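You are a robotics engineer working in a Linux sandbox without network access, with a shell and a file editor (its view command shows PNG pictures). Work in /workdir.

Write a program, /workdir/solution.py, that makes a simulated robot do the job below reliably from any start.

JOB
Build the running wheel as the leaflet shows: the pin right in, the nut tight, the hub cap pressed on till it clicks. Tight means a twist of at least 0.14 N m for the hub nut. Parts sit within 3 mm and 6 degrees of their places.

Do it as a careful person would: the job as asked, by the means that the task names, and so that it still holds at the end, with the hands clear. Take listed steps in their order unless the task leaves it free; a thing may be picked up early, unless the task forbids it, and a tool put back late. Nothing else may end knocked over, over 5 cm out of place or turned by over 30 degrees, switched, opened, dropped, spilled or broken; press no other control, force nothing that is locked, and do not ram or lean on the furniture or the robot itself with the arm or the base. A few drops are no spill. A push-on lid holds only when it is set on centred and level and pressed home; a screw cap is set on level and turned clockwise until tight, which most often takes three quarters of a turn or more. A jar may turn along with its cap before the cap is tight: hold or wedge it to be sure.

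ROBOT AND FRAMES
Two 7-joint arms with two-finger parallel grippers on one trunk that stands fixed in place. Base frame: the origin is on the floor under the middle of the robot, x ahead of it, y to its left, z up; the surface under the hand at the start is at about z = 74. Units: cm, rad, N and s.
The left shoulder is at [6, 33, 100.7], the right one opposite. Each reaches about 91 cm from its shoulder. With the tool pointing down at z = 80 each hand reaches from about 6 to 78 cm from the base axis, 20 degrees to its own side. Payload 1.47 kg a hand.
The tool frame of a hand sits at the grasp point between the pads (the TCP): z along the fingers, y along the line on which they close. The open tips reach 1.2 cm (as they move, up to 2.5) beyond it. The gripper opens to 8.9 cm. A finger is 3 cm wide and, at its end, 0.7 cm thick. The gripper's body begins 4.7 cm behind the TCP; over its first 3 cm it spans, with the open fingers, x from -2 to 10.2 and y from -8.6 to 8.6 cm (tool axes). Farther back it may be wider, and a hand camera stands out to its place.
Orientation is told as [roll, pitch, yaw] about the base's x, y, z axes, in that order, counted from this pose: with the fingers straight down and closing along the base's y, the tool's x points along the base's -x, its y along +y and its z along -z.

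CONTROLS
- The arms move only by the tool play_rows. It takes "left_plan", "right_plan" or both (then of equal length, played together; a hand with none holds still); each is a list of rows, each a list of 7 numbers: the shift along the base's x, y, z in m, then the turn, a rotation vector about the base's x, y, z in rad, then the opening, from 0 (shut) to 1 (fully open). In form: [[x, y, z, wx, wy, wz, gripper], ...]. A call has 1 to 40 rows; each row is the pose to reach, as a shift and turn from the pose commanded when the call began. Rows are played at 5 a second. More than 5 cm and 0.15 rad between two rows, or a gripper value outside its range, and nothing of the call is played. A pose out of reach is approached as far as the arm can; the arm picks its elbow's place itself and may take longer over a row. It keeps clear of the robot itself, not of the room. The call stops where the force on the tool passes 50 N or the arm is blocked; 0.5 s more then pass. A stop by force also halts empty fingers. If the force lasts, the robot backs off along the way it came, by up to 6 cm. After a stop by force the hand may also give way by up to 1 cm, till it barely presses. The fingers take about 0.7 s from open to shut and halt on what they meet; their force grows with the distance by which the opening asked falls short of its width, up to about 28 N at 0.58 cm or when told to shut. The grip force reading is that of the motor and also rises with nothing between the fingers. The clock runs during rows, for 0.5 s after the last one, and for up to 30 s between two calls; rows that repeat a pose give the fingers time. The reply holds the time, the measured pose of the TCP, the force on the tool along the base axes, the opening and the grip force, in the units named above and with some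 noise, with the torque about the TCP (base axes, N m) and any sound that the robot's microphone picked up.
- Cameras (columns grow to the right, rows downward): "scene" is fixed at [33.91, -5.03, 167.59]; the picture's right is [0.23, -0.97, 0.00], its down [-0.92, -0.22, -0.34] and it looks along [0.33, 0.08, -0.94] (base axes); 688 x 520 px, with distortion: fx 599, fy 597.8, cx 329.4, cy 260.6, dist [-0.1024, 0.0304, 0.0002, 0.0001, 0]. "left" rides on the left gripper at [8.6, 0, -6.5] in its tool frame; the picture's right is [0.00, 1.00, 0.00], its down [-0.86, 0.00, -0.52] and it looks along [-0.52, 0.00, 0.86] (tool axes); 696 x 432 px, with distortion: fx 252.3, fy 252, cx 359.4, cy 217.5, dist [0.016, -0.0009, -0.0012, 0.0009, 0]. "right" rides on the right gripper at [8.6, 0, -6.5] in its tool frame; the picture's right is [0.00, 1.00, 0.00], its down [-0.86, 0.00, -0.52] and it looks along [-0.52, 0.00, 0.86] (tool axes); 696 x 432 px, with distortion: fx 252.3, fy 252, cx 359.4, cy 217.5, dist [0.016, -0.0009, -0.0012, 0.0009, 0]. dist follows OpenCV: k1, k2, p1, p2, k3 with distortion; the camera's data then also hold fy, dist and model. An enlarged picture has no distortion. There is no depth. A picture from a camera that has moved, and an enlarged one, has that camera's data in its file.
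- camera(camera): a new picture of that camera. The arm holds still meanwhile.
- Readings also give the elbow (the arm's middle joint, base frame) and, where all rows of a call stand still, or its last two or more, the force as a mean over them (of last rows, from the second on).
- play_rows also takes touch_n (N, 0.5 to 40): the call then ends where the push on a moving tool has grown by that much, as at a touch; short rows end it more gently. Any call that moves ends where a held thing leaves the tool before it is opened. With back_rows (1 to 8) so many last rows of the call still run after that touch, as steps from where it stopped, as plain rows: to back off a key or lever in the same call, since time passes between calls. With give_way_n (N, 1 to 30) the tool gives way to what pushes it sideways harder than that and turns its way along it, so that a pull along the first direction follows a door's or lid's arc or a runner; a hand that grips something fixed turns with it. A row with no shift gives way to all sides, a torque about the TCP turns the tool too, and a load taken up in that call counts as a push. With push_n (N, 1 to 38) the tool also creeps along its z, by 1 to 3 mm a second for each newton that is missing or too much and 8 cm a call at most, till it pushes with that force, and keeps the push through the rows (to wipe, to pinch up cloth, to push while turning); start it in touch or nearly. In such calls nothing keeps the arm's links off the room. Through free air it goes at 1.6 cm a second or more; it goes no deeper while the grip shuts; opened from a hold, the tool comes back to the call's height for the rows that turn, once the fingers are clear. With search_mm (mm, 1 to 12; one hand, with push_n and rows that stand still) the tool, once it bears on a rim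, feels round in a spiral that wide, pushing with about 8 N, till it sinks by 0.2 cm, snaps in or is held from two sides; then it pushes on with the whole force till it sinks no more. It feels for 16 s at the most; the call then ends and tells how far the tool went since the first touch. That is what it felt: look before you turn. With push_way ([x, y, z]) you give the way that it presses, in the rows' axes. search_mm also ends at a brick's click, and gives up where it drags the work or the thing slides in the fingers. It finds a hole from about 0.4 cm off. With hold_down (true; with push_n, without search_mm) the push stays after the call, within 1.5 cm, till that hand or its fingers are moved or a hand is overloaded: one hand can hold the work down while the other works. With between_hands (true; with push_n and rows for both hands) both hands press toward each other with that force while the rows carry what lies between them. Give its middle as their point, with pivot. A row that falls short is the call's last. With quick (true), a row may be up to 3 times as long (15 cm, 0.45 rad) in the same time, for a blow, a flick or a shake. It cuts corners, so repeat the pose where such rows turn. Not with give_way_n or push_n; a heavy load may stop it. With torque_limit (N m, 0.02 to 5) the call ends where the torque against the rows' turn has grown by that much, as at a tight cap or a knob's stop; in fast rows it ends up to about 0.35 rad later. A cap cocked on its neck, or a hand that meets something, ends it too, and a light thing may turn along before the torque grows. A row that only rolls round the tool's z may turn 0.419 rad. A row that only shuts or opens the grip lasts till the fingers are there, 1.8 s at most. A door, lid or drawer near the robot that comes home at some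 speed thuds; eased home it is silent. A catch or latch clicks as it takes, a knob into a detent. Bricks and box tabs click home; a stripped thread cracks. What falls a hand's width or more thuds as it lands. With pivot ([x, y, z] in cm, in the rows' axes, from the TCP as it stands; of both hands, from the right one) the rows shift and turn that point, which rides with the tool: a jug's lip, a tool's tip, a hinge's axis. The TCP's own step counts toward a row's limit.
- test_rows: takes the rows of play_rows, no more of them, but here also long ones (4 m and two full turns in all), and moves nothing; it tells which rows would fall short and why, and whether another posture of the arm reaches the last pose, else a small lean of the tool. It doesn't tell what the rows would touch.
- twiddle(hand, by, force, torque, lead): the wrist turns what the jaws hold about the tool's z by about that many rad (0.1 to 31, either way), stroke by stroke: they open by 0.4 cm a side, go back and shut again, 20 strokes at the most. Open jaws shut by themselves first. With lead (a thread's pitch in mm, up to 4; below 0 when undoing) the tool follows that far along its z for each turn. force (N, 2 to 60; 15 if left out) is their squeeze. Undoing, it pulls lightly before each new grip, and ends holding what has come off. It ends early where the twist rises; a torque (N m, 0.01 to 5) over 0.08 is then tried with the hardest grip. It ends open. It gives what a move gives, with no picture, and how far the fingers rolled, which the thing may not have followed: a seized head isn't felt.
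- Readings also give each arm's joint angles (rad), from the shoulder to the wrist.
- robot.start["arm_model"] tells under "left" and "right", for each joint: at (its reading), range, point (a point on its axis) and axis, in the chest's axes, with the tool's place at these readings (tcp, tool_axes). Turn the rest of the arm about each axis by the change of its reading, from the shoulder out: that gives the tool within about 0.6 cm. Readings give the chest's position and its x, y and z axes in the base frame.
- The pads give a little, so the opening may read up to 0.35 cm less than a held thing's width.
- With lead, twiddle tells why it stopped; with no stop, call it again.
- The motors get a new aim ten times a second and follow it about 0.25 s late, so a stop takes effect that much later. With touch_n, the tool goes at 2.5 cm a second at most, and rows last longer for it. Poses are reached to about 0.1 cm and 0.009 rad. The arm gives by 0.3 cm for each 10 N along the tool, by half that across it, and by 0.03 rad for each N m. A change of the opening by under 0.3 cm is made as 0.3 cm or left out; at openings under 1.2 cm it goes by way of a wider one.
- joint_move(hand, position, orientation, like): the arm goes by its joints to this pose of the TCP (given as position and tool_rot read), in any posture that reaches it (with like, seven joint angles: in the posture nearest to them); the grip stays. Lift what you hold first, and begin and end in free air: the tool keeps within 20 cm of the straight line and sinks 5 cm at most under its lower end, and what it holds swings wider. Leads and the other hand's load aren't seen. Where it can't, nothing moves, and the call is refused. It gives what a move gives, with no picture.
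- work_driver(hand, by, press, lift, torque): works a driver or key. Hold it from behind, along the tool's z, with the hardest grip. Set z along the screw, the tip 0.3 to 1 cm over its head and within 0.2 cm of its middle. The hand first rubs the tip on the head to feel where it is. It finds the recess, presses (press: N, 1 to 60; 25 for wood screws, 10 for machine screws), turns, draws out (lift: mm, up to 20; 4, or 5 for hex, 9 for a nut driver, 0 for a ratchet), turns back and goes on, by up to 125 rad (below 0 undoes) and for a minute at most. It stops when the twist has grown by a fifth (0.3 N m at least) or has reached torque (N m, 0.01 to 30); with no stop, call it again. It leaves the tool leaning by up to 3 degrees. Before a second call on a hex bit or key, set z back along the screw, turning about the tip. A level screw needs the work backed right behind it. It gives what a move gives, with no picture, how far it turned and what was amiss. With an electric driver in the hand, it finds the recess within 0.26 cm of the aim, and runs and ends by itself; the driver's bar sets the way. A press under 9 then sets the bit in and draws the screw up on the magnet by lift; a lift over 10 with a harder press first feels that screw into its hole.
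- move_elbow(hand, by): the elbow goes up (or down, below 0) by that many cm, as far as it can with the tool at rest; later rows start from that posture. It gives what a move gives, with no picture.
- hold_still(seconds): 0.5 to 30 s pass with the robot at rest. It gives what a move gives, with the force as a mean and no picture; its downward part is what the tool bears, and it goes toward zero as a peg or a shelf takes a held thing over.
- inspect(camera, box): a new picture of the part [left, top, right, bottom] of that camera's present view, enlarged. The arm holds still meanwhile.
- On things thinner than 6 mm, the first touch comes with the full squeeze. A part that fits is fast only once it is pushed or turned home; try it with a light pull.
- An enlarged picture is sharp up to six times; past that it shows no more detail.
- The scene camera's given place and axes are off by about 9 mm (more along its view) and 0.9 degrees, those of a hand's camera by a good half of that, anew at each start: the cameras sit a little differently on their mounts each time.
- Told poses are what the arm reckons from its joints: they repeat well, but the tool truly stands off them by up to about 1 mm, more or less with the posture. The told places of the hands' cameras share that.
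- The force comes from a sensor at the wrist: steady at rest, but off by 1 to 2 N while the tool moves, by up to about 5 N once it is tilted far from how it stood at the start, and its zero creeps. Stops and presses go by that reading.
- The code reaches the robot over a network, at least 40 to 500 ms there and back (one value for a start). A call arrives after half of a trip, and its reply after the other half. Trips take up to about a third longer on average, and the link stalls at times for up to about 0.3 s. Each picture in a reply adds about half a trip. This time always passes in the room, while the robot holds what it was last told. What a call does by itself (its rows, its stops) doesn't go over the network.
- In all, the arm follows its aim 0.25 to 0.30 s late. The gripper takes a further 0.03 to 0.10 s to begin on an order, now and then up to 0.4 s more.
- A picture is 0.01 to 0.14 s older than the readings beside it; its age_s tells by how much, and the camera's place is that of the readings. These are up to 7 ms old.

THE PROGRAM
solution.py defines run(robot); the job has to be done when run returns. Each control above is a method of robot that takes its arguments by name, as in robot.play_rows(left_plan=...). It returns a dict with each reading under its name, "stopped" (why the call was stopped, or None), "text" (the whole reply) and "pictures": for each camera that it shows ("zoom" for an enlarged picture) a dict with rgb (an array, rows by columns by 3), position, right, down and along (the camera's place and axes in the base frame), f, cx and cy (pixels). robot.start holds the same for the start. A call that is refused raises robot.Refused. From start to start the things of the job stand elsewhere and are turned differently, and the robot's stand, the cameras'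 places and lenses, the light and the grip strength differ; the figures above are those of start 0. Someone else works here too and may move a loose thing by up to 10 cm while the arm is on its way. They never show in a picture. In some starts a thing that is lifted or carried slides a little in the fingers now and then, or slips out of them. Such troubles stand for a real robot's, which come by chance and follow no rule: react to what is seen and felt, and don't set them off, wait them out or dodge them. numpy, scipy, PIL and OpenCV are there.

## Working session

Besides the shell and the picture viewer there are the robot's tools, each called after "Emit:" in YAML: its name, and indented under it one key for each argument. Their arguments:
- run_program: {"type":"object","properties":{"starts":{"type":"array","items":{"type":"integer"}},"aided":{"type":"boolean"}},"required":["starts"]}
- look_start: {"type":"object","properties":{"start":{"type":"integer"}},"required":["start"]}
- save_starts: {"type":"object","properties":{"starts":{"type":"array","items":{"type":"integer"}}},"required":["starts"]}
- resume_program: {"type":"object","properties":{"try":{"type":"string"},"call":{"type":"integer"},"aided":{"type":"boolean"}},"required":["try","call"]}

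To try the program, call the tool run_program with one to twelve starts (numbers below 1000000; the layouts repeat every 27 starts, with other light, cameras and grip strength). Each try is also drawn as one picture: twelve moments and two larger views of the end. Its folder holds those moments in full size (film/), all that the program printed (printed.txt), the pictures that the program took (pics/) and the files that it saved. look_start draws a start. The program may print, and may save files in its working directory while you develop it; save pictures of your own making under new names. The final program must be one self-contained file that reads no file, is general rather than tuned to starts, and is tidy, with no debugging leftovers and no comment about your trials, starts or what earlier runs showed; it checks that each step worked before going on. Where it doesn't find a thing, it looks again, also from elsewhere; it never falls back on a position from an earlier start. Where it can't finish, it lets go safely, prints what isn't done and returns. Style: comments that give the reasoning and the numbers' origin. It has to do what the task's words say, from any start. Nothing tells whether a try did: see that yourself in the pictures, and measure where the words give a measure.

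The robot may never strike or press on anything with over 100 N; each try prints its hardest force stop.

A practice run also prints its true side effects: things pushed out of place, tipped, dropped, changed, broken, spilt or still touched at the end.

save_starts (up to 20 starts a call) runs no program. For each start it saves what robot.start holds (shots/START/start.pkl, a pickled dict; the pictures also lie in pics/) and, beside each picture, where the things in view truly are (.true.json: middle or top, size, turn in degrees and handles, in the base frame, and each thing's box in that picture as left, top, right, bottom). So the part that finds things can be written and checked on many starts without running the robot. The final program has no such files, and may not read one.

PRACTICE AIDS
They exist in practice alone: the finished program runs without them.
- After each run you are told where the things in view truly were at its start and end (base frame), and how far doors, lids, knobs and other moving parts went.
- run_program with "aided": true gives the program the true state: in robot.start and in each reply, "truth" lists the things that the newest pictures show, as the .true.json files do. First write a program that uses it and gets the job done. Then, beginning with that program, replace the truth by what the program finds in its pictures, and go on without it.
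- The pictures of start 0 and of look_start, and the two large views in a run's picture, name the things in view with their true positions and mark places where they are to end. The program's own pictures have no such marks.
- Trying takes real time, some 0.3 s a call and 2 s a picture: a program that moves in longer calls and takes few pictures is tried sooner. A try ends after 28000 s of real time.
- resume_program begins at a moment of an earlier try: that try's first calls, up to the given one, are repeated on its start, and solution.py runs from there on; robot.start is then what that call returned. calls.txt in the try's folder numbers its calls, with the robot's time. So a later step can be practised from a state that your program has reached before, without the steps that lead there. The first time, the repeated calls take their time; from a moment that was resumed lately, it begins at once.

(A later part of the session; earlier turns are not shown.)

```bash
cd /workdir; cat lg.sh; cut -c1-220 runs/035_start8/log.txt | grep -v '] go ' | head -120
```

```text
#!/bin/bash
for d in runs/$1_start${2:-*}; do echo "== $d"; grep -v '\] go \|cal \[\|^ *[~^]*$\|^  File\|^    \|Traceback\|\] board\|\] survey\|\] true_up' $d/log.txt | awk -F'[][]' -v n=${4:-0} '($2+0>=n || $2=="")' | sed -E 's/ +/ /g; s/\(true tilt /(/' | cut -c1-${3:-170}; done
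[4] right cal [ 0.18 -0.03  0.19] [ 0.42  0.14 -0.17] 0.99
[8] left cal [ 0.21 -0.06 -0.22] [-0.02 -0.15 -0.05] 0.99
[22] board [62.82  9.34 74.9 ] [ 1.  0. -0.] 0.42
[22] survey drum(59,31) foot(68,9) upright(56,-4) pin(46,-13) nut(55,-26) washer(71,-19) washer(71,-12) bearing(65,-19) bearing(64,-12) cap(41,-20) spacer(76,-6)
[28] true_up [ 70.48 -18.66  75.9 ] [ 70.45 -18.66  75.9 ] 1.00 0.86 [ 0.02 -0.07 -0.03]
[35] examine foot [67.82  9.52 75.71] tilt 0.1 yaw 0.2 share 0.70 err [-0.18  0.21 -0.2 ] (true tilt 0 yaw -90.0)
[42] examine upright [56.36 -4.16 76.61] tilt 90.2 yaw -0.2 share 0.76 err [-0.02  0.04 -0.02] (true tilt 0 yaw -90.0)
[42] grip upright z [ 0.17 -0.01 -0.98] y [-0.   -1.    0.01] depth 0.15 gap 1.40
[46] above upright [56.42 -4.2  76.58] tilt 90.0 yaw -0.0 share 0.63 err [ 0.02  0.01 -0.02] (true tilt 0 yaw -90.0)
[55] load upright [-9.34  0.    0.82] moved [-0.06  0.    0.14] turned [ 0.04  0.19 -0.04] share 0.85 op 3.60 n 1
[59] load upright [-9.36 -0.01  0.75] moved [-0.02 -0.02 -0.07] turned [ 0.03 -0.26  0.07] share 0.92 op 3.60 n 1
[67] hole upright [67.72 11.36 82.6 ] [-0.11  0.06 -0.05] 1.00
[67] hole foot [67.97 12.6  77.55] [ 0.15 -0.13 -0.17] 1.00
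[71] socket 0 0 [0.01 0.02 0.03] [ 0.  -1.1  2.1]
[71] slid 0.00
[73] SAVED s1
[80] examine pin [ 46.06 -12.58  74.78] tilt 94.5 yaw -127.3 share 0.81 err [-0.07 -0.02 -0.08] (true tilt 129 yaw -128.0)
[80] grip pin z [ 0.27  0.35 -0.89] y [-0.8   0.61  0.  ] depth 0 gap 0.70
[85] steady upright [67.79  9.43 75.84] tilt 0.5 yaw 0.2 share 0.61 err [-0.14  0.13 -0.04] (true tilt 90 yaw -90.0)
[91] held [-1.12  0.45  5.25]
[97] stand upright [68.11  9.36 75.83] tilt 0.1 yaw 0.3 share 0.75 err [ 0.03  0.05 -0.06] (true tilt 90 yaw -90.0)
[97]     [-0.05  0.12  0.26]
[101] advance -5.80 3 short 1.37 [ 1.  -0.1 -0.9]
[110] tip [ 0.11 -0.07 -0.04] 0.85 [61.08  9.28 88.35]
[111] grip pin z [ 0.27  0.35 -0.89] y [-0.8   0.61  0.  ] depth 0 gap 0.70
[116] above pin [ 46.32 -12.4   74.77] tilt 94.5 yaw -127.3 share 0.90 err [ 0.19  0.16 -0.08] (true tilt 133 yaw -127.0)
[125] load pin [ 0.25 -0.    2.37] moved [ 0.02 -0.   -0.03] turned [-0.12  0.52 -0.3 ] share 0.91 op 1.59 n 1
[126] held [-2.65  1.41 13.35]
[132] load pin [ 0.2  -0.    2.39] moved [-0.05 -0.    0.02] turned [-0.01 -0.27 -0.03] share 0.92 op 1.59 n 1
[132] hole [68.13  6.26 77.73] [-0.11  0.17  0.03] 0.94
[136] pin out 0.78 [ 0.3 -3.1  0. ]
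[140] pin pushed 0.21 [ 0.6 -1.1  0.1]
[144] pin seen 0.92
[145] SAVED s2
[151] examine cap [ 40.82 -19.93  74.77] tilt 0.1 yaw -0.0 share 1.00 err [-0.08 -0.03 -0.03] (true tilt 0 yaw -137.0)
[151] grip cap z [ 0. -0. -1.] y [ 0.34 -0.94  0.  ] depth 0.40 gap 1.40
[155] above cap [ 40.85 -19.94  74.82] tilt 0.0 yaw -0.0 share 0.99 err [-0.05 -0.04  0.02] (true tilt 0 yaw -137.0)
[162] load cap [ 0.03 -0.    2.22] moved [-0.02 -0.    0.11] turned [-0.05  0.13 -0.  ] share 0.85 op 1.80 n 1
[163] held [ 1.77 -0.34  7.72]
[163] refused it found no way there; nothing moved
[170] load cap [-0.   -0.    2.24] moved [-0.03  0.    0.02] turned [-0.   -0.58  0.  ] share 0.92 op 1.80 n 1
[170] tip [ 0.02  0.08 -0.03] 0.73 [61.27  9.31 88.32]
[171] SAVED s_cap10
[172] advance -6.20 4 short 0.17 [ 0.5 -0.5 -0.8]
[173] cap 12 0.76 [-10.37  -4.12   2.58] [69.6   9.5  90.46] [6.87 0.13 5.07] 0
[174]    T upright [65.2, 9.4, 83.2] -91.0 89 ; cap [61.3, 9.5, 88.5] -90.0 90
[175] cap 18 0.89 [-16.34  -6.2    5.4 ] [69.73  9.58 90.46] [10.2   0.28  5.47] 0
[176]    T upright [65.3, 9.5, 83.3] -91.0 89 ; cap [61.6, 9.6, 88.6] -90.0 90
[177] cap 24 1.14 [-20.8   -6.87   7.27] [69.9  9.7 90.5] [13.77  0.57  5.38] 0
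[178]    T upright [65.4, 9.5, 83.3] -91.0 88 ; cap [61.8, 9.7, 88.7] -92.0 89
[184] advance -7.20 4 short 0.74 [ 0.3 -0.5 -0.9]
[184] nose 0.04
[185] press 18 -0.02 [-14.36  -4.94   5.03] [69.77  9.68 90.44] [8.73 1.13 5.08] 0
[186]    T upright [65.3, 9.6, 83.2] -91.0 89 ; cap [61.6, 9.7, 88.6] -92.0 90
[187] press 24 0.07 [-22.46  -6.92   8.33] [69.92  9.76 90.47] [14.07  1.22  5.2 ] 0
[188]    T upright [65.5, 9.7, 83.3] -92.0 89 ; cap [61.8, 9.9, 88.7] -93.0 89
[189] press 28 0.10 [-26.68  -7.57   9.67] [70.1   9.86 90.5 ] [17.38  1.71  5.29] 0
[190]    T upright [65.7, 9.8, 83.3] -92.0 88 ; cap [62.0, 10.0, 88.7] -95.0 89
[191] press 32 0.15 [-30.86  -7.94  11.22] [70.2   9.94 90.5 ] [20.67  1.87  5.46] 0
[192]    T upright [65.8, 9.9, 83.4] -92.0 88 ; cap [62.2, 10.2, 88.8] -95.0 89
[193] press 35 0.15 [-33.94  -7.9   12.2 ] [70.32 10.01 90.5 ] [23.17  1.95  5.4 ] 0
[194]    T upright [65.9, 10.0, 83.4] -93.0 88 ; cap [62.3, 10.3, 88.8] -95.0 89
[195] press 38 0.18 [-36.52  -7.75  12.87] [70.45 10.05 90.49] [25.16  2.18  5.59] 0
[196]    T upright [66.1, 10.0, 83.4] -93.0 88 ; cap [62.5, 10.4, 88.8] -96.0 89
[198] TROUBLE the cap did not click
[201] advance -7.20 4 short 0.58 [ 0.5 -0.1 -0.7]
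[201] nose -0.12
[202] press 18 0.21 [-14.59  -5.66   3.6 ] [69.89  9.93 90.39] [11.75  3.45  5.08] 0
[203]    T upright [65.7, 10.0, 83.2] -93.0 90 ; cap [62.0, 10.2, 88.5] -93.0 90
[204] press 24 0.22 [-22.57  -7.74   6.36] [70.04 10.02 90.39] [16.03  3.54  5.16] 0
[205]    T upright [65.9, 10.1, 83.2] -93.0 89 ; cap [62.1, 10.3, 88.6] -94.0 90
[206] press 28 0.25 [-27.08  -9.13   7.92] [70.15 10.13 90.39] [18.61  4.05  5.48] 0
[207]    T upright [66.0, 10.1, 83.2] -93.0 89 ; cap [62.3, 10.4, 88.6] -94.0 90
[208] press 32 0.27 [-30.67  -9.38   9.57] [70.27 10.16 90.41] [21.02  4.43  5.52] 0
[209]    T upright [66.1, 10.2, 83.3] -94.0 89 ; cap [62.4, 10.5, 88.6] -95.0 90
[210] press 35 0.30 [-33.8   -9.73  10.79] [70.4  10.24 90.42] [23.62  4.43  5.35] 0
[211]    T upright [66.2, 10.3, 83.3] -94.0 89 ; cap [62.6, 10.7, 88.6] -95.0 90
[212] press 38 0.38 [-36.51  -9.56  11.68] [70.54 10.3  90.45] [25.84  4.76  5.46] 0
[213]    T upright [66.4, 10.4, 83.3] -95.0 88 ; cap [62.8, 10.8, 88.7] -96.0 89
[215] TROUBLE the cap did not click
[218] advance -7.20 4 short 0.39 [ 0.2  0.  -0.9]
[218] nose -0.31
[219] press 18 0.40 [-14.48  -4.69   4.17] [69.91 10.07 90.35] [11.19  4.64  4.9 ] 0
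[220]    T upright [66.0, 10.2, 83.2] -93.0 90 ; cap [62.2, 10.4, 88.5] -93.0 90
[221] press 24 0.43 [-23.05  -7.67   8.08] [70.06 10.16 90.36] [15.09  5.5   5.36] 0
[222]    T upright [66.1, 10.2, 83.2] -93.0 89 ; cap [62.4, 10.5, 88.6] -94.0 90
[223] press 28 0.45 [-26.75  -8.51   9.11] [70.16 10.21 90.35] [18.11  5.54  5.42] 0
[224]    T upright [66.2, 10.3, 83.2] -93.0 89 ; cap [62.5, 10.5, 88.6] -94.0 90
[225] press 32 0.49 [-30.74  -9.16  10.38] [70.3  10.27 90.36] [21.13  5.53  5.54] 0
[226]    T upright [66.3, 10.3, 83.3] -94.0 89 ; cap [62.7, 10.6, 88.6] -95.0 90
[227] press 35 0.51 [-33.84  -9.44  11.7 ] [70.41 10.32 90.38] [23.51  5.72  5.33] 0
[228]    T upright [66.5, 10.4, 83.3] -94.0 89 ; cap [62.8, 10.7, 88.6] -95.0 90
[229] press 38 0.54 [-36.81  -9.58  12.57] [70.53 10.36 90.37] [25.95  5.92  5.45] 0
[230]    T upright [66.6, 10.5, 83.3] -94.0 89 ; cap [62.9, 10.8, 88.7] -96.0 90
[232] TROUBLE the cap did not click
[235] advance -7.20 4 short 0.21 [ 0.6  0.2 -1. ]
[235] nose -0.49
[236] press 18 0.55 [-14.43  -4.45   4.56] [69.89 10.09 90.31] [11.3  5.   4.9] 0
[237]    T upright [66.1, 10.2, 83.2] -93.0 90 ; cap [62.3, 10.4, 88.5] -92.0 90
[238] press 24 0.57 [-22.72  -7.35   8.35] [70.04 10.18 90.31] [14.93  5.8   5.55] 0
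[239]    T upright [66.2, 10.3, 83.2] -93.0 89 ; cap [62.5, 10.5, 88.5] -93.0 90
[240] press 28 0.60 [-26.92  -8.21   9.71] [70.15 10.25 90.33] [18.1   5.65  5.11] 0
[241]    T upright [66.3, 10.3, 83.2] -93.0 89 ; cap [62.6, 10.6, 88.6] -94.0 90
[242] press 32 0.64 [-30.89  -9.39  11.45] [70.32 10.27 90.33] [20.78  5.95  5.3 ] 0
[243]    T upright [66.5, 10.4, 83.3] -94.0 89 ; cap [62.8, 10.7, 88.6] -95.0 90
[244] press 35 0.63 [-33.78  -9.28  12.35] [70.42 10.34 90.34] [23.15  5.69  5.57] 0
[245]    T upright [66.6, 10.4, 83.3] -94.0 89 ; cap [62.9, 10.8, 88.6] -95.0 90
[246] press 38 0.70 [-36.88  -9.58  13.14] [70.55 10.4  90.35] [25.87  5.77  5.34] 0
[247]    T upright [66.8, 10.5, 83.3] -95.0 89 ; cap [63.1, 10.9, 88.7] -96.0 90
[249] TROUBLE the cap did not click
[251] advance -7.20 4 short 0.07 [-0.4  0.4 -0.7]
[251] nose -0.63
[252] press 18 0.71 [-14.96  -4.02   4.9 ] [69.91 10.1  90.3 ] [11.42  4.97  4.83] 0
[253]    T upright [66.3, 10.2, 83.2] -93.0 90 ; cap [62.5, 10.4, 88.5] -92.0 90
[254] press 24 0.74 [-22.5   -6.66   7.87] [70.06 10.15 90.3 ] [14.77  5.66  5.51] 0
[255]    T upright [66.4, 10.2, 83.2] -93.0 89 ; cap [62.6, 10.5, 88.5] -93.0 90
[256] press 28 0.75 [-27.12  -8.07   9.59] [70.19 10.22 90.29] [17.98  5.7   5.25] 0
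[257]    T upright [66.5, 10.3, 83.2] -93.0 89 ; cap [62.8, 10.6, 88.6] -94.0 90
[258] press 32 0.79 [-30.77  -9.08  11.26] [70.32 10.26 90.29] [20.65  6.05  5.29] 0
[259]    T upright [66.6, 10.4, 83.3] -94.0 89 ; cap [63.0, 10.7, 88.6] -95.0 90
```

```bash
cd /workdir && cut -c1-200 runs/035_start3/log.txt | tail -32 | head -24; grep -n 'blocked' runs/035_start3/moves.txt | head -2 | cut -c1-600
```

```text
[43] go left [ 40.95  26.77 102.09] 0 2.00
[46] go left [ 65.91  26.38 102.09] 0 2.00
[49] go left [ 40.  42. 103.] 0 2.00
[50] go right [ 41.44 -18.78 102.13] 0 2.00
[51] TROUBLE the right arm was stopped on its way: stopped (right hand): the arm was blocked (forearm on something outside); the commanded pose is now the measured one
[55] right cal [ 0.26 -0.44  0.28] [-0.4  -0.09  0.11] 0.56
[59] right cal [ 0.26 -0.44  0.28] [-0.4  -0.09  0.12] 0.96
[63] left cal [ 0.17 -0.27  0.21] [-0.08 -0.12 -0.05] 0.99
[63] go right [ 42. -20. 103.] 0 2.00
[64] go left [ 40.95  26.77 102.09] 0 2.00
[67] go left [ 65.91  26.38 102.09] 0 2.00
[70] go left [ 40.  42. 103.] 0 2.00
[71] go right [ 41.44 -18.78 102.13] 0 2.00
[72] TROUBLE the right arm was stopped on its way: stopped (right hand): the arm was blocked (forearm on something outside); the commanded pose is now the measured one
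[76] right cal [ 0.27 -0.45  0.28] [-0.41 -0.1   0.08] 0.96
[80] left cal [ 0.17 -0.26  0.21] [-0.08 -0.11 -0.04] 0.99
[80] go right [ 42. -20. 103.] 0 2.00
[81] go left [ 40.95  26.77 102.09] 0 2.00
[84] go left [ 65.91  26.38 102.09] 0 2.00
[87] go left [ 40.  42. 103.] 0 2.00
[88] go right [ 41.44 -18.79 102.12] 0 2.00
[89] TROUBLE the right arm was stopped on its way: stopped (right hand): the arm was blocked (forearm on something outside); the commanded pose is now the measured one
[93] right cal [ 0.27 -0.45  0.28] [-0.41 -0.1   0.08] 0.52
[97] right cal [ 0.26 -0.44  0.28] [-0.4  -0.08  0.12] 0.96
13:[17] 24.3 r p[ 41.59 -18.8  102.09] z[ 0.28  0.11 -0.95] y[ 0.35 -0.94 -0.01] op 8.87 F[-0.3  0.6  0.7] T[-0.1  -0.01 -0.03] q[ 0.37 -0.56  0.01  2.5   0.01  0.9   0.02] el[-4.39, -36.91, 128.29]  Lp[ 40.01  42.   102.96] LF[-0.1  0.   0. ]the right forearm leant on something, up to 14 N | stopped (right hand): the arm was blocked; the commanded pose is now the measured one
24:[34] 54.9 r p[ 41.66 -18.85 102.2 ] z[ 0.26  0.1  -0.96] y[ 0.32 -0.95 -0.01] op 8.87 F[-0.7  1.1  0.2] T[-0.17 -0.09 -0.05] q[ 0.34 -0.54  0.03  2.47  0.02  0.93  0.04] el[-4.0, -36.38, 128.49]  Lp[ 40.06  41.93 103.  ] LF[-0.2 -0.1  0. ]the right forearm leant on something, up to 22 N | stopped (right hand): the arm was blocked (forearm on something outside); the commanded pose is now the measured one
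```

```bash
cd /workdir && grep -h -o 'heard.*' runs/035_*/moves.txt | cut -c1-120 | sort | uniq -c; grep -n 'heard' runs/035_*/moves.txt | cut -c1-60; ls runs/035_start3 runs/035_start3/film | grep -v '^[fv][0-9]'; grep -h 'leant' runs/0*/moves.txt | cut -c1-30,150-330 | head -20; tail -2 runs/035_*/wall.txt; for d in runs/035_*; do awk '{a+=$3;b+=$4} END {print a,b}' $d/wall.txt; done; ls -la --time-style=full-iso runs/035_*/film.png
```

```text
      4 heard: snap
runs/035_start27/moves.txt:192:[237] 329.9 r p[59.51  9.63 8
runs/035_start32/moves.txt:342:[422] 643.1 r p[59.54  9.76 8
runs/035_start42/moves.txt:264:[326] 499.1 r p[59.94  9.5  8
runs/035_start8/moves.txt:139:[175] 261.2 r p[59.46  9.58 88
runs/035_start3:
calls.txt
film
film.png
log.txt
moves.txt
pics
printed.txt
solution.py
wall.txt

runs/035_start3/film:
00_0s.png
01_17s.png
02_28s.png
03_46s.png
04_59s.png
05_77s.png
06_88s.png
07_109s.png
08_123s.png
09_149s.png
10_166s.png
11_185s.png
[110] 170.3 r p[ 35.39 -20.99 .01  0.66 -0.  ] el[-16.41, -41.9, 118.2] the right forearm leant on something, up to 24 N | stopped (right hand): the arm was blocked; the commanded pose is now the measured one
[111] 171.7 r p[ 38.   -19.8    0.01  0.71 -0.01] el[-11.8, -40.18, 123.42] the right forearm leant on something, up to 10 N
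[125] 193.6 r p[34.85 -9.21 96.98  0.23 -0.81] el[-6.3, -42.5, 126.1]  Lp[69.47  9.2  91.02] LF[-0.7  1.2  2.2]the right forearm leant on something, up to 46 N | hardest press of base, trunk or arm so far: 45 N 
[17] 24.0 r p[ 41.46 -17.91 100.02  0.87 -0.  ] el[-4.49, -36.6, 128.3]  Lp[ 39.97  42.02 103.01] LF[0.2 0.  0.2]the right forearm leant on something, up to 60 N | hardest press of base, trunk or arm so far: 59 
[34] 52.1 r p[ 41.61 -18.29 100.06  0.93  0.03] el[-4.2, -35.5, 128.58]  Lp[ 39.99  41.95 102.99] LF[ 0.2  0.  -0.1]the right forearm leant on something, up to 32 N | hardest press of base, trunk or arm so far: 
[51] 80.5 r p[ 41.62 -18.21 100.06  0.92  0.01] el[-4.28, -35.59, 128.52]  Lp[ 40.1   41.91 102.98] LF[ 0.2 -0.2 -0.1]the right forearm leant on something, up to 18 N | hardest press of base, trunk or arm so far
[68] 110.4 r p[ 41.59 -18.33 1 0.04  0.91  0.02] el[-4.3, -36.1, 128.41]  Lp[ 40.04  41.94 103.02] LF[ 0.1  0.  -0.2]the right forearm leant on something, up to 20 N | hardest press of base, trunk or arm so far:
[85] 138.2 r p[ 41.64 -18.43 147 -0.    0.92  0.06] el[-3.71, -37.02, 128.51]  Lp[ 39.95  42.06 103.01] LF[ 0.1 -0.1 -0.1]the right forearm leant on something, up to 29 N | hardest press of base, trunk or arm so
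[86] 140.2 r p[ 41.78 -18.33 1 0.04  0.93 -0.04] el[-3.9, -35.92, 128.59]  Lp[ 39.95  42.04 103.03] LF[0.  0.  0.1]the right forearm leant on something, up to 39 N | hardest press of base, trunk or arm so far: 5
[106] 169.1 r p[ 41.7  -18.42  -0.01  0.94  0.08] el[-3.41, -37.02, 128.71]  Lp[ 40.04  41.98 102.98] LF[ 0.   0.  -0.1]the right forearm leant on something, up to 24 N | hardest press of base, trunk or arm so f
[107] 170.4 r p[ 42.04 -19.95   0.34] el[1.89, -34.29, 130.2]  Lp[ 40.04  41.98 102.99] LF[ 0.2  0.  -0.1]the right forearm leant on something, up to 6 N | hardest press of base, trunk or arm so far: 59 N
[17] 24.3 r p[ 41.59 -18.8  10   0.01  0.9   0.02] el[-4.39, -36.91, 128.29]  Lp[ 40.01  42.   102.96] LF[-0.1  0.   0. ]the right forearm leant on something, up to 14 N | stopped (right hand): the arm was block
[18] 28.2 r p[ 45. -10. 100.] el[8.6, -31.61, 130.28]  Lp[ 40.01  42.   102.98] LF[-0.1  0.   0.1]the right forearm leant on something, up to 37 N
[34] 54.9 r p[ 41.66 -18.85 107  0.02  0.93  0.04] el[-4.0, -36.38, 128.49]  Lp[ 40.06  41.93 103.  ] LF[-0.2 -0.1  0. ]the right forearm leant on something, up to 22 N | stopped (right hand): the arm was blocke
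[51] 84.7 r p[ 41.63 -18.84 107 -0.    0.93  0.04] el[-3.9, -36.99, 128.51]  Lp[ 40.    42.01 103.03] LF[-0.1 -0.1  0.2]the right forearm leant on something, up to 28 N | stopped (right hand): the arm was blocke
[52] 86.9 r p[ 41.76 -18.82 107  0.01  0.93 -0.04] el[-3.88, -36.51, 128.5]  Lp[ 40.01  42.01 103.04] LF[-0.2  0.   0.2]the right forearm leant on something, up to 54 N | hardest press of base, trunk or arm so f
[72] 119.3 r p[ 41.51 -18.62 15   0.05  0.9  -0.03] el[-4.7, -36.1, 128.31]  Lp[ 40.08  41.96 103.06] LF[-0.1  0.   0.4]the right forearm leant on something, up to 32 N | hardest press of base, trunk or arm so f
[89] 149.3 r p[ 41.64 -18.8  1-0.01  0.93  0.05] el[-3.69, -37.0, 128.6]  Lp[ 40.08  42.   103.  ] LF[-0.3 -0.2  0.1]the right forearm leant on something, up to 20 N | hardest press of base, trunk or arm so far:
[90] 151.4 r p[ 41.87 -18.77 145  0.04  0.94 -0.06] el[-3.8, -35.91, 128.69]  Lp[ 40.09  41.98 103.02] LF[-0.2  0.   0.3]the right forearm leant on something, up to 36 N | hardest press of base, trunk or arm so 
[110] 183.8 r p[ 41.59 -18.84   0.01  0.91  0.02] el[-4.42, -36.9, 128.31]  Lp[ 40.11  41.92 102.98] LF[-0.3 -0.4  0.3]the right forearm leant on something, up to 26 N | hardest press of base, trunk or arm so fa
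3.8 137.6
25 936.2
4.4 146.6
95.2 1889.4
30.1 1569.1
16.7 929.7
-rw-r--r-- 1 agent agent 1269663 1970-01-01 00:00:00.000000000 +0000 runs/035_start18/film.png
-rw-r--r-- 1 agent agent 1461451 1970-01-01 00:00:00.000000000 +0000 runs/035_start27/film.png
-rw-r--r-- 1 agent agent 1456315 1970-01-01 00:00:00.000000000 +0000 runs/035_start3/film.png
-rw-r--r-- 1 agent agent 1419590 1970-01-01 00:00:00.000000000 +0000 runs/035_start32/film.png
-rw-r--r-- 1 agent agent 1414487 1970-01-01 00:00:00.000000000 +0000 runs/035_start42/film.png
-rw-r--r-- 1 agent agent 1319196 1970-01-01 00:00:00.000000000 +0000 runs/035_start8/film.pngtail: option used in invalid context -- 2
```

View /workdir/runs/035_start3/film.png

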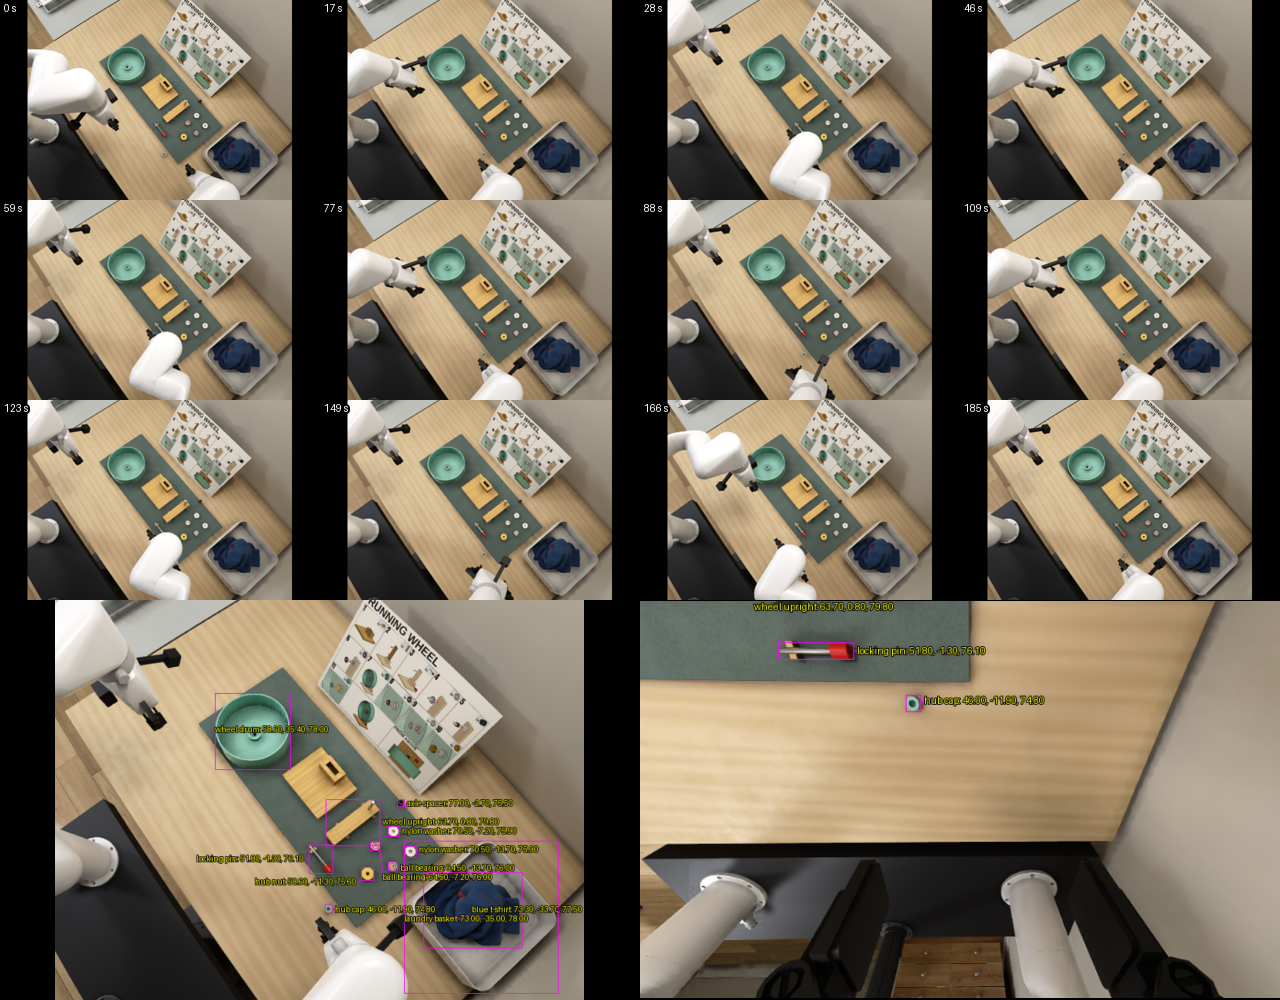

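```bash
cd /workdir
for s in 27 32 42; do echo == $s; grep -v '\] go \|  T ' runs/035_start$s/log.txt | awk '/did not click/{exit} {print}' | sed -E 's/ +/ /g; s/\(true tilt /(/' | cut -c1-150 | tail -n +6 | grep -v 'press [23]\|\] hole\|\] load\|\] grip \(upr\|cap z . 0. -0. -1\)'; done
```

```text
== 27
[35] examine spacer [73.86 11.55 75.51] tilt 0.1 yaw -0.0 share 0.89 err [-0.04 0.15 0.01] (0 yaw -72.0)
[35] grip spacer z [ 0. 0. -1.] y [ 0.26 -0.97 0. ] depth 0.42 gap 1.40
[39] above spacer [73.9 11.53 75.51] tilt 0.0 yaw -0.0 share 0.90 err [-0. 0.13 0.01] (0 yaw -72.0)
[58] examine foot [67.98 9.49 75.79] tilt 0.4 yaw 0.0 share 0.75 err [-0.03 0.19 -0.13] (0 yaw -90.0)
[65] examine upright [56.4 -4.26 76.63] tilt 90.0 yaw -0.2 share 0.84 err [ 0. -0.08 0.03] (0 yaw -90.0)
[69] above upright [56.4 -4.25 76.58] tilt 90.0 yaw -0.1 share 0.87 err [ 0. -0.07 -0.02] (0 yaw -90.0)
[94] socket 0 0 [0.01 0.01 0.05] [-2.1 -1.3 3.2]
[94] slid 0.00
[96] SAVED s1
[103] examine pin [ 46.9 -15.05 74.93] tilt 85.9 yaw -92.0 share 0.65 err [-0.09 -0.06 0.1 ] (5 yaw -93.0)
[104] nudge pin 0 0.30
[119] examine pin [ 47.69 -15.02 74.86] tilt 85.1 yaw -87.8 share 0.75 err [ 0.07 -0.13 -0. ] (45 yaw -87.0)
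[120] nudge pin 180 0.30
[135] examine pin [ 44.76 -14.79 74.92] tilt 82.0 yaw -96.2 share 0.72 err [-0.01 -0.14 -0.11] (45 yaw -97.0)
[135] grip pin z [ 0.03 0.31 -0.95] y [-0.99 0.11 0. ] depth 0.25 gap 1.40
[140] steady upright [68.01 9.45 75.86] tilt 0.5 yaw 0.1 share 0.70 err [-0.05 0.12 -0.06] (91 yaw -90.0)
[146] held [-0.63 0.26 5.28]
[152] stand upright [68.23 9.23 75.85] tilt 0.5 yaw -0.1 share 0.78 err [ 0.17 -0.04 -0.08] (90 yaw -90.0)
[152] [-0.22 -0.47 -0.09]
[156] advance -5.80 3 short 1.44 [-0.6 -0.3 -0.7]
[165] tip [0.04 0.03 0.06] 0.86 [60.92 9.3 88.4 ]
[166] grip pin z [ 0.03 0.31 -0.95] y [-0.99 0.11 0. ] depth 0.25 gap 1.40
[171] above pin [ 44.74 -14.69 74.91] tilt 82.0 yaw -96.8 share 0.67 err [ 0.01 -0.04 -0.12] (45 yaw -97.0)
[179] held [-1.1 0.23 13.1 ]
[189] pin out 0.83 [-0.7 -2.8 0.4]
[193] pin pushed 0.10 [-2.2 -8. 1.8]
[197] pin seen 0.93
[198] SAVED s2
[204] examine cap [ 48.79 -19.96 75.7 ] tilt 0.1 yaw -0.0 share 0.97 err [-0.01 -0.06 -0. ] (0 yaw 75.0)
[204] grip cap z [-0. -0. -1.] y [ 0.34 -0.94 0. ] depth 0.40 gap 1.40
[208] above cap [ 48.79 -19.97 75.72] tilt 0.0 yaw -0.0 share 0.97 err [-0.01 -0.07 0.02] (0 yaw 75.0)
[218] held [ 1.09 -0.82 7.5 ]
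[218] refused it found no way there; nothing moved
[219] refused it found no way there; nothing moved
[219] refused it found no way there; nothing moved
[220] refused it found no way there; nothing moved
[228] tip [-0.03 0. 0.08] 0.85 [61.01 9.25 88.49]
[231] SAVED s_cap10
[232] advance -6.20 4 short 0.05 [-1.6 -0.1 -0.3]
[233] cap 12 0.88 [-10.13 -2.5 1.73] [69.54 9.54 90.9 ] [ 6.02 -0.52 5.18] 0
[235] cap 18 0.88 [-16.19 -4.47 4.43] [69.75 9.63 90.92] [ 9.72 -0.17 5.29] 0
[237] cap 24 1.02 [-21.76 -6.11 7.16] [69.9 9.71 90.94] [14.14 -0.17 4.92] 0
[244] advance -7.20 4 short 0.57 [-0.4 -0.3 -0.5]
[244] nose -0.13
[245] press 18 0.17 [-14.88 -4.4 4.98] [69.73 9.65 90.89] [8.16 0.61 5.08] 0
== 32
[35] examine foot [67.94 9.44 75.7 ] tilt 0.5 yaw -0.2 share 0.76 err [-0.07 0.15 -0.23] (0 yaw -90.0)
[42] examine upright [56.37 -4.18 76.64] tilt 90.1 yaw 0.0 share 0.83 err [-0.02 0.03 0.02] (0 yaw -90.0)
[46] above upright [56.4 -4.2 76.58] tilt 90.0 yaw 0.1 share 0.73 err [-0. 0.02 -0.02] (0 yaw -90.0)
[71] socket 0 0 [0.03 0.1 3.29] [0.1 0.3 0.2]
[76] socket 1 0 [-0.04 0. 3.09] [-0.5 -0.5 -1.3]
[81] socket -1 0 [ 0.01 -0.01 -0.1 ] [-0.7 -0.7 1.6]
[81] slid 0.00
[83] SAVED s1
[90] examine pin [47.15 -6.63 74.99] tilt 84.8 yaw -68.3 share 0.78 err [ 0.01 -0.06 0.11] (5 yaw -69.0)
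[90] grip pin z [ 0. 0. -1.] y [-0.93 -0.37 0. ] depth 0.30 gap 1.40
[94] above pin [47.2 -6.59 74.98] tilt 84.8 yaw -68.4 share 0.63 err [ 0.06 -0.02 0.1 ] (5 yaw -69.0)
[112] examine pin [40.34 -4.58 74.91] tilt 85.2 yaw -0.0 share 0.82 err [-0.05 0.02 0.04] (5 yaw 0.0)
[112] grip pin z [-0.3 0. -0.96] y [-0. -1. 0.] depth 0.25 gap 1.40
[117] steady upright [67.74 9.42 75.86] tilt 0.3 yaw -0.3 share 0.62 err [-0.12 0.04 -0.02] (90 yaw -90.0)
[121] held [-1.41 0.36 5.55]
[127] stand upright [67.9 9.32 75.84] tilt 0.3 yaw -0.1 share 0.81 err [ 0.04 -0.05 -0.04] (90 yaw -90.0)
[127] [-0.14 0.32 -0.15]
[131] advance -5.80 3 short 1.36 [-0.2 -0.4 -0.6]
[140] tip [ 0.07 -0.01 0.02] 0.87 [60.91 9.35 88.45]
[141] grip pin z [-0.3 0. -0.96] y [-0. -1. 0.] depth 0.25 gap 1.40
[145] above pin [40.28 -4.56 74.9 ] tilt 85.2 yaw 0.1 share 0.81 err [-0.11 0.03 0.03] (5 yaw 0.0)
[155] held [-3.3 1. 13.36]
[163] pin out 0.75 [-0.4 -2.9 0.4]
[167] pin pushed 0.16 [-2.9 -8.9 1.5]
[171] pin seen 0.89
[172] SAVED s2
[178] examine cap [ 45.14 -21.45 74.75] tilt 179.9 yaw 55.9 share 0.91 err [-0.06 0.05 -0.05] (180 yaw -89.0)
[178] grip cap z [-0.17 -0.04 -0.98] y [ 0.26 -0.97 0. ] depth 0.55 gap 1.40
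[182] above cap [ 45.22 -21.43 74.82] tilt 180.0 yaw -164.1 share 0.98 err [0.02 0.07 0.02] (180 yaw -89.0)
[200] examine cap [41.67 -4.72 74.84] tilt 88.4 yaw -11.2 share 0.93 err [-0.03 -0.02 -0.06] (90 yaw -101.0)
[200] grip cap z [-0.49 0.1 -0.87] y [-0.19 -0.98 0. ] depth 0.30 gap 1.40
[204] above cap [41.63 -4.69 74.9 ] tilt 90.0 yaw -11.0 share 0.94 err [-0.07 0.01 -0. ] (90 yaw -101.0)
[224] examine cap [41.32 -4.98 74.27] tilt 179.9 yaw -16.5 share 0.67 err [-0.08 0.02 -0.63] (90 yaw -74.0)
[224] grip cap z [ 0. 0. -1.] y [ 0.26 -0.97 0. ] depth 0.12 gap 1.40
[228] above cap [41.23 -4.99 74.27] tilt 180.0 yaw -102.6 share 0.52 err [-0.17 0.01 -0.63] (90 yaw -74.0)
[246] examine cap [41.92 -4.46 74.76] tilt 180.0 yaw -90.2 share 0.94 err [-0.08 0.04 -0.04] (180 yaw -64.0)
[246] grip cap z [-0.17 -0.04 -0.98] y [ 0.26 -0.97 0. ] depth 0.55 gap 1.40
[250] above cap [41.97 -4.44 74.82] tilt 180.0 yaw -165.6 share 0.98 err [-0.03 0.06 0.02] (180 yaw -64.0)
[268] examine cap [43.73 -4.51 74.7 ] tilt 180.0 yaw -46.6 share 0.90 err [-0.07 -0.01 -0.1 ] (180 yaw -77.0)
[268] grip cap z [-0.17 -0.04 -0.98] y [ 0.26 -0.97 0. ] depth 0.55 gap 1.40
[272] above cap [43.79 -4.47 74.82] tilt 180.0 yaw -179.9 share 1.00 err [-0.01 0.03 0.02] (180 yaw -77.0)
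[291] examine cap [41.76 -4.82 74.84] tilt 90.0 yaw 0.3 share 0.98 err [-0.04 -0.02 -0.06] (90 yaw -90.0)
[291] grip cap z [-0.42 -0. -0.91] y [ 0. -1. 0.] depth 0.42 gap 1.40
[296] above cap [41.75 -4.77 74.9 ] tilt 90.0 yaw 0.1 share 0.97 err [-0.05 0.03 -0. ] (90 yaw -90.0)
[309] TROUBLE the cap could not be brought into a pose to grip
[315] examine cap [41.04 -4.34 74.89] tilt 88.0 yaw -158.4 share 0.90 err [-0.06 -0.04 -0.01] (89 yaw -69.0)
[315] grip cap z [ 0.47 0.18 -0.87] y [-0.37 0.93 0. ] depth 0.30 gap 1.40
[319] above cap [41.14 -4.3 74.9 ] tilt 90.0 yaw -159.2 share 0.97 err [ 0.04 -0. 0. ] (89 yaw -69.0)
[326] refused it found no way there; nothing moved
[327] refused it found no way there; nothing moved
[327] refused it found no way there; nothing moved
[328] refused it found no way there; nothing moved
[340] examine cap [40.25 -5.05 74.87] tilt 90.1 yaw 131.5 share 0.88 err [-0.05 -0.05 -0.03] (89 yaw 41.0)
[340] grip cap z [ 0.28 -0.32 -0.91] y [0.75 0.66 0. ] depth 0.42 gap 1.40
[344] above cap [40.31 -5.05 74.9 ] tilt 90.0 yaw 131.9 share 0.93 err [ 0.01 -0.05 -0. ] (89 yaw 41.0)
[352] refused it found no way there; nothing moved
[353] refused it found no way there; nothing moved
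[365] examine cap [42.15 -5.46 76.66] tilt 0.0 yaw 0.0 share 0.17 err [ 2.85 -0.46 1.86] (180 yaw -49.0)
[374] examine cap [39.27 -5. 74.78] tilt 179.9 yaw -77.6 share 0.94 err [-0.03 0. -0.02] (180 yaw -49.0)
[374] grip cap z [-0.17 -0.04 -0.98] y [ 0.26 -0.97 0. ] depth 0.55 gap 1.40
[378] above cap [39.31 -4.98 74.82] tilt 180.0 yaw -164.8 share 0.99 err [0.01 0.02 0.02] (180 yaw -49.0)
[397] examine cap [39.74 -4.44 74.8 ] tilt 0.1 yaw -0.0 share 0.98 err [-0.06 -0.04 -0. ] (0 yaw -105.0)
[401] above cap [39.77 -4.42 74.82] tilt 0.0 yaw -0.0 share 1.00 err [-0.03 -0.02 0.02] (0 yaw -105.0)
[409] held [ 0.32 -0.28 7.34]
[415] tip [-0.01 -0. -0.03] 0.90 [61.02 9.37 88.42]
[416] SAVED s_cap10
[417] advance -6.20 4 short 0.08 [-0.6 -1.4 -0.4]
[418] cap 12 0.82 [-10.42 -4.68 3.04] [69.45 9.54 90.92] [ 4.59 -0.4 5.31] 0
[420] cap 18 0.83 [-16.38 -6.04 5.7 ] [69.63 9.57 90.92] [8.09 0.1 5.34] 0
[422] cap 24 0.98 [-21.77 -7.57 7.82] [69.83 9.7 90.95] [12.35 0.15 5.05] 0
[429] advance -7.20 4 short 0.64 [-0.9 -1.7 -0.9]
[429] nose -0.06
[430] press 18 0.12 [-14.76 -5.87 4.54] [69.66 9.69 90.92] [7.28 1.22 5.48] 0
== 42
[35] examine foot [67.84 9.41 75.64] tilt 0.1 yaw -0.1 share 0.81 err [-0.16 0.12 -0.25] (0 yaw -90.0)
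[42] examine upright [56.42 -4.29 76.69] tilt 90.2 yaw -0.1 share 0.69 err [ 0.03 -0.12 0.06] (0 yaw -90.0)
[46] above upright [56.43 -4.28 76.6 ] tilt 90.0 yaw -0.1 share 0.81 err [ 0.03 -0.11 -0. ] (0 yaw -90.0)
[71] socket 0 0 [ 0.06 -0.02 0. ] [-2.5 -1.7 3.7]
[71] slid 0.00
[73] SAVED s1
[80] examine pin [46.47 -9.16 74.83] tilt 97.3 yaw -140.7 share 0.76 err [ 0.04 -0.11 -0.08] (7 yaw -141.0)
[80] grip pin z [ 0.38 0.31 -0.87] y [-0.63 0.77 -0. ] depth 0 gap 0.70
[85] steady upright [67.79 9.3 75.84] tilt 0.5 yaw -0.1 share 0.61 err [-0.15 0.04 -0.04] (90 yaw -90.0)
[89] held [-1.45 0.53 5.39]
[95] stand upright [68.3 9.38 76.07] tilt 0.3 yaw -0.1 share 0.78 err [0.26 0.09 0.15] (90 yaw -90.0)
[95] [ 0.04 -0.31 -0.15]
[99] advance -5.80 3 short 1.45 [-0.9 -0.2 0.6]
[108] tip [ 0.03 -0.03 0.02] 0.80 [61.06 9.34 88.6 ]
[109] grip pin z [ 0.38 0.31 -0.87] y [-0.63 0.77 -0. ] depth 0 gap 0.70
[114] above pin [46.68 -8.89 74.83] tilt 97.3 yaw -140.9 share 0.80 err [ 0.26 0.15 -0.08] (7 yaw -141.0)
[122] held [-2.59 0.39 13.3 ]
[131] pin out 5.97 [ 0.1 -0.5 0.3]
[138] pin out 5.94 [ 0. -0.6 0.1]
[143] pin out 5.90 [ 0.3 -0.4 0.4]
[144] TROUBLE the pin did not go into its hole
[153] pin out 6.01 [ 0.1 -0.6 0.3]
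[160] pin out 5.95 [ 0.3 -0.7 0.1]
[167] pin out 5.89 [ 0.2 -0.4 0.3]
[168] TROUBLE the pin did not go into its hole
[184] examine pin [40.29 -4.84 75.01] tilt 84.3 yaw -0.3 share 0.85 err [ 0.01 -0.03 0.1 ] (5 yaw 0.0)
[184] grip pin z [-0.28 0. -0.96] y [-0.01 -1. 0. ] depth 0.40 gap 1.40
[189] steady upright [68.04 9.27 75.84] tilt 0.4 yaw -0.2 share 0.62 err [-0.11 0.07 -0.04] (90 yaw -90.0)
[193] held [-2.07 1.61 5.33]
[199] stand upright [68.45 9.22 76.09] tilt 0.2 yaw -0.2 share 0.85 err [0.14 0.01 0.18] (90 yaw -90.0)
[199] [ 0.18 -0.09 -0.22]
[204] advance -5.80 3 short 1.40 [-0.6 -0.4 0.5]
[213] tip [ 0.01 0. -0.01] 0.85 [61.25 9.21 88.61]
[214] grip pin z [-0.28 0. -0.96] y [-0.01 -1. 0. ] depth 0.40 gap 1.40
[218] above pin [40.27 -4.86 75. ] tilt 84.3 yaw -0.0 share 0.75 err [-0.01 -0.06 0.09] (5 yaw 0.0)
[227] held [-3.2 1.98 13.35]
[238] pin out 0.77 [ 0. -3.2 0.7]
[242] pin pushed -0.03 [-1.6 -6.6 2.1]
[246] pin seen 0.98
[247] SAVED s2
[253] examine cap [ 50.89 -26.04 74.92] tilt 89.9 yaw -83.2 share 0.92 err [-0.01 -0.14 0.02] (89 yaw 8.0)
[253] grip cap z [-0.05 0.42 -0.91] y [-0.99 -0.12 0. ] depth 0.42 gap 1.40
[257] above cap [ 50.88 -25.98 74.91] tilt 90.0 yaw -83.0 share 1.00 err [-0.02 -0.08 0.01] (89 yaw 8.0)
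[275] examine cap [40.04 -4.58 74.94] tilt 88.9 yaw -128.1 share 0.79 err [ 0.04 -0.08 0.04] (90 yaw -37.0)
[275] grip cap z [ 0.31 0.39 -0.87] y [-0.79 0.62 0. ] depth 0.30 gap 1.40
[279] above cap [40.05 -4.39 74.9 ] tilt 90.0 yaw -127.5 share 0.97 err [0.05 0.11 0. ] (90 yaw -37.0)
[299] examine cap [41.62 -4.74 74.8 ] tilt 0.0 yaw 0.0 share 0.95 err [ 0.02 -0.14 0. ] (0 yaw 12.0)
[299] grip cap z [-0. -0. -1.] y [ 0.34 -0.94 0. ] depth 0.40 gap 1.40
[303] above cap [41.62 -4.75 74.83] tilt 0.0 yaw -0.0 share 1.00 err [ 0.02 -0.15 0.03] (0 yaw 12.0)
[313] held [ 0.92 -0.4 7.31]
[319] tip [ 0.03 -0.04 -0.03] 0.78 [61.37 9.17 88.58]
[320] SAVED s_cap10
[321] advance -6.20 4 short 0.09 [-0.6 0.9 -0.8]
[322] cap 12 0.92 [-10.27 -2.01 2.4 ] [69.69 9.31 90.92] [ 5.85 -0.22 5.45] 0
[324] cap 18 0.93 [-16.28 -3.65 4.77] [69.89 9.36 90.95] [9.35 0.07 5.36] 0
[326] cap 24 1.07 [-22. -5.7 7.91] [70.12 9.47 90.96] [13.37 0.42 5.18] 0
[334] advance -7.20 4 short 0.59 [-0.8 -0.6 0.6]
[334] nose -0.11
[335] press 18 0.14 [-15.13 -5.27 5.58] [69.94 9.47 90.93] [8.03 1.44 5.32] 0
```

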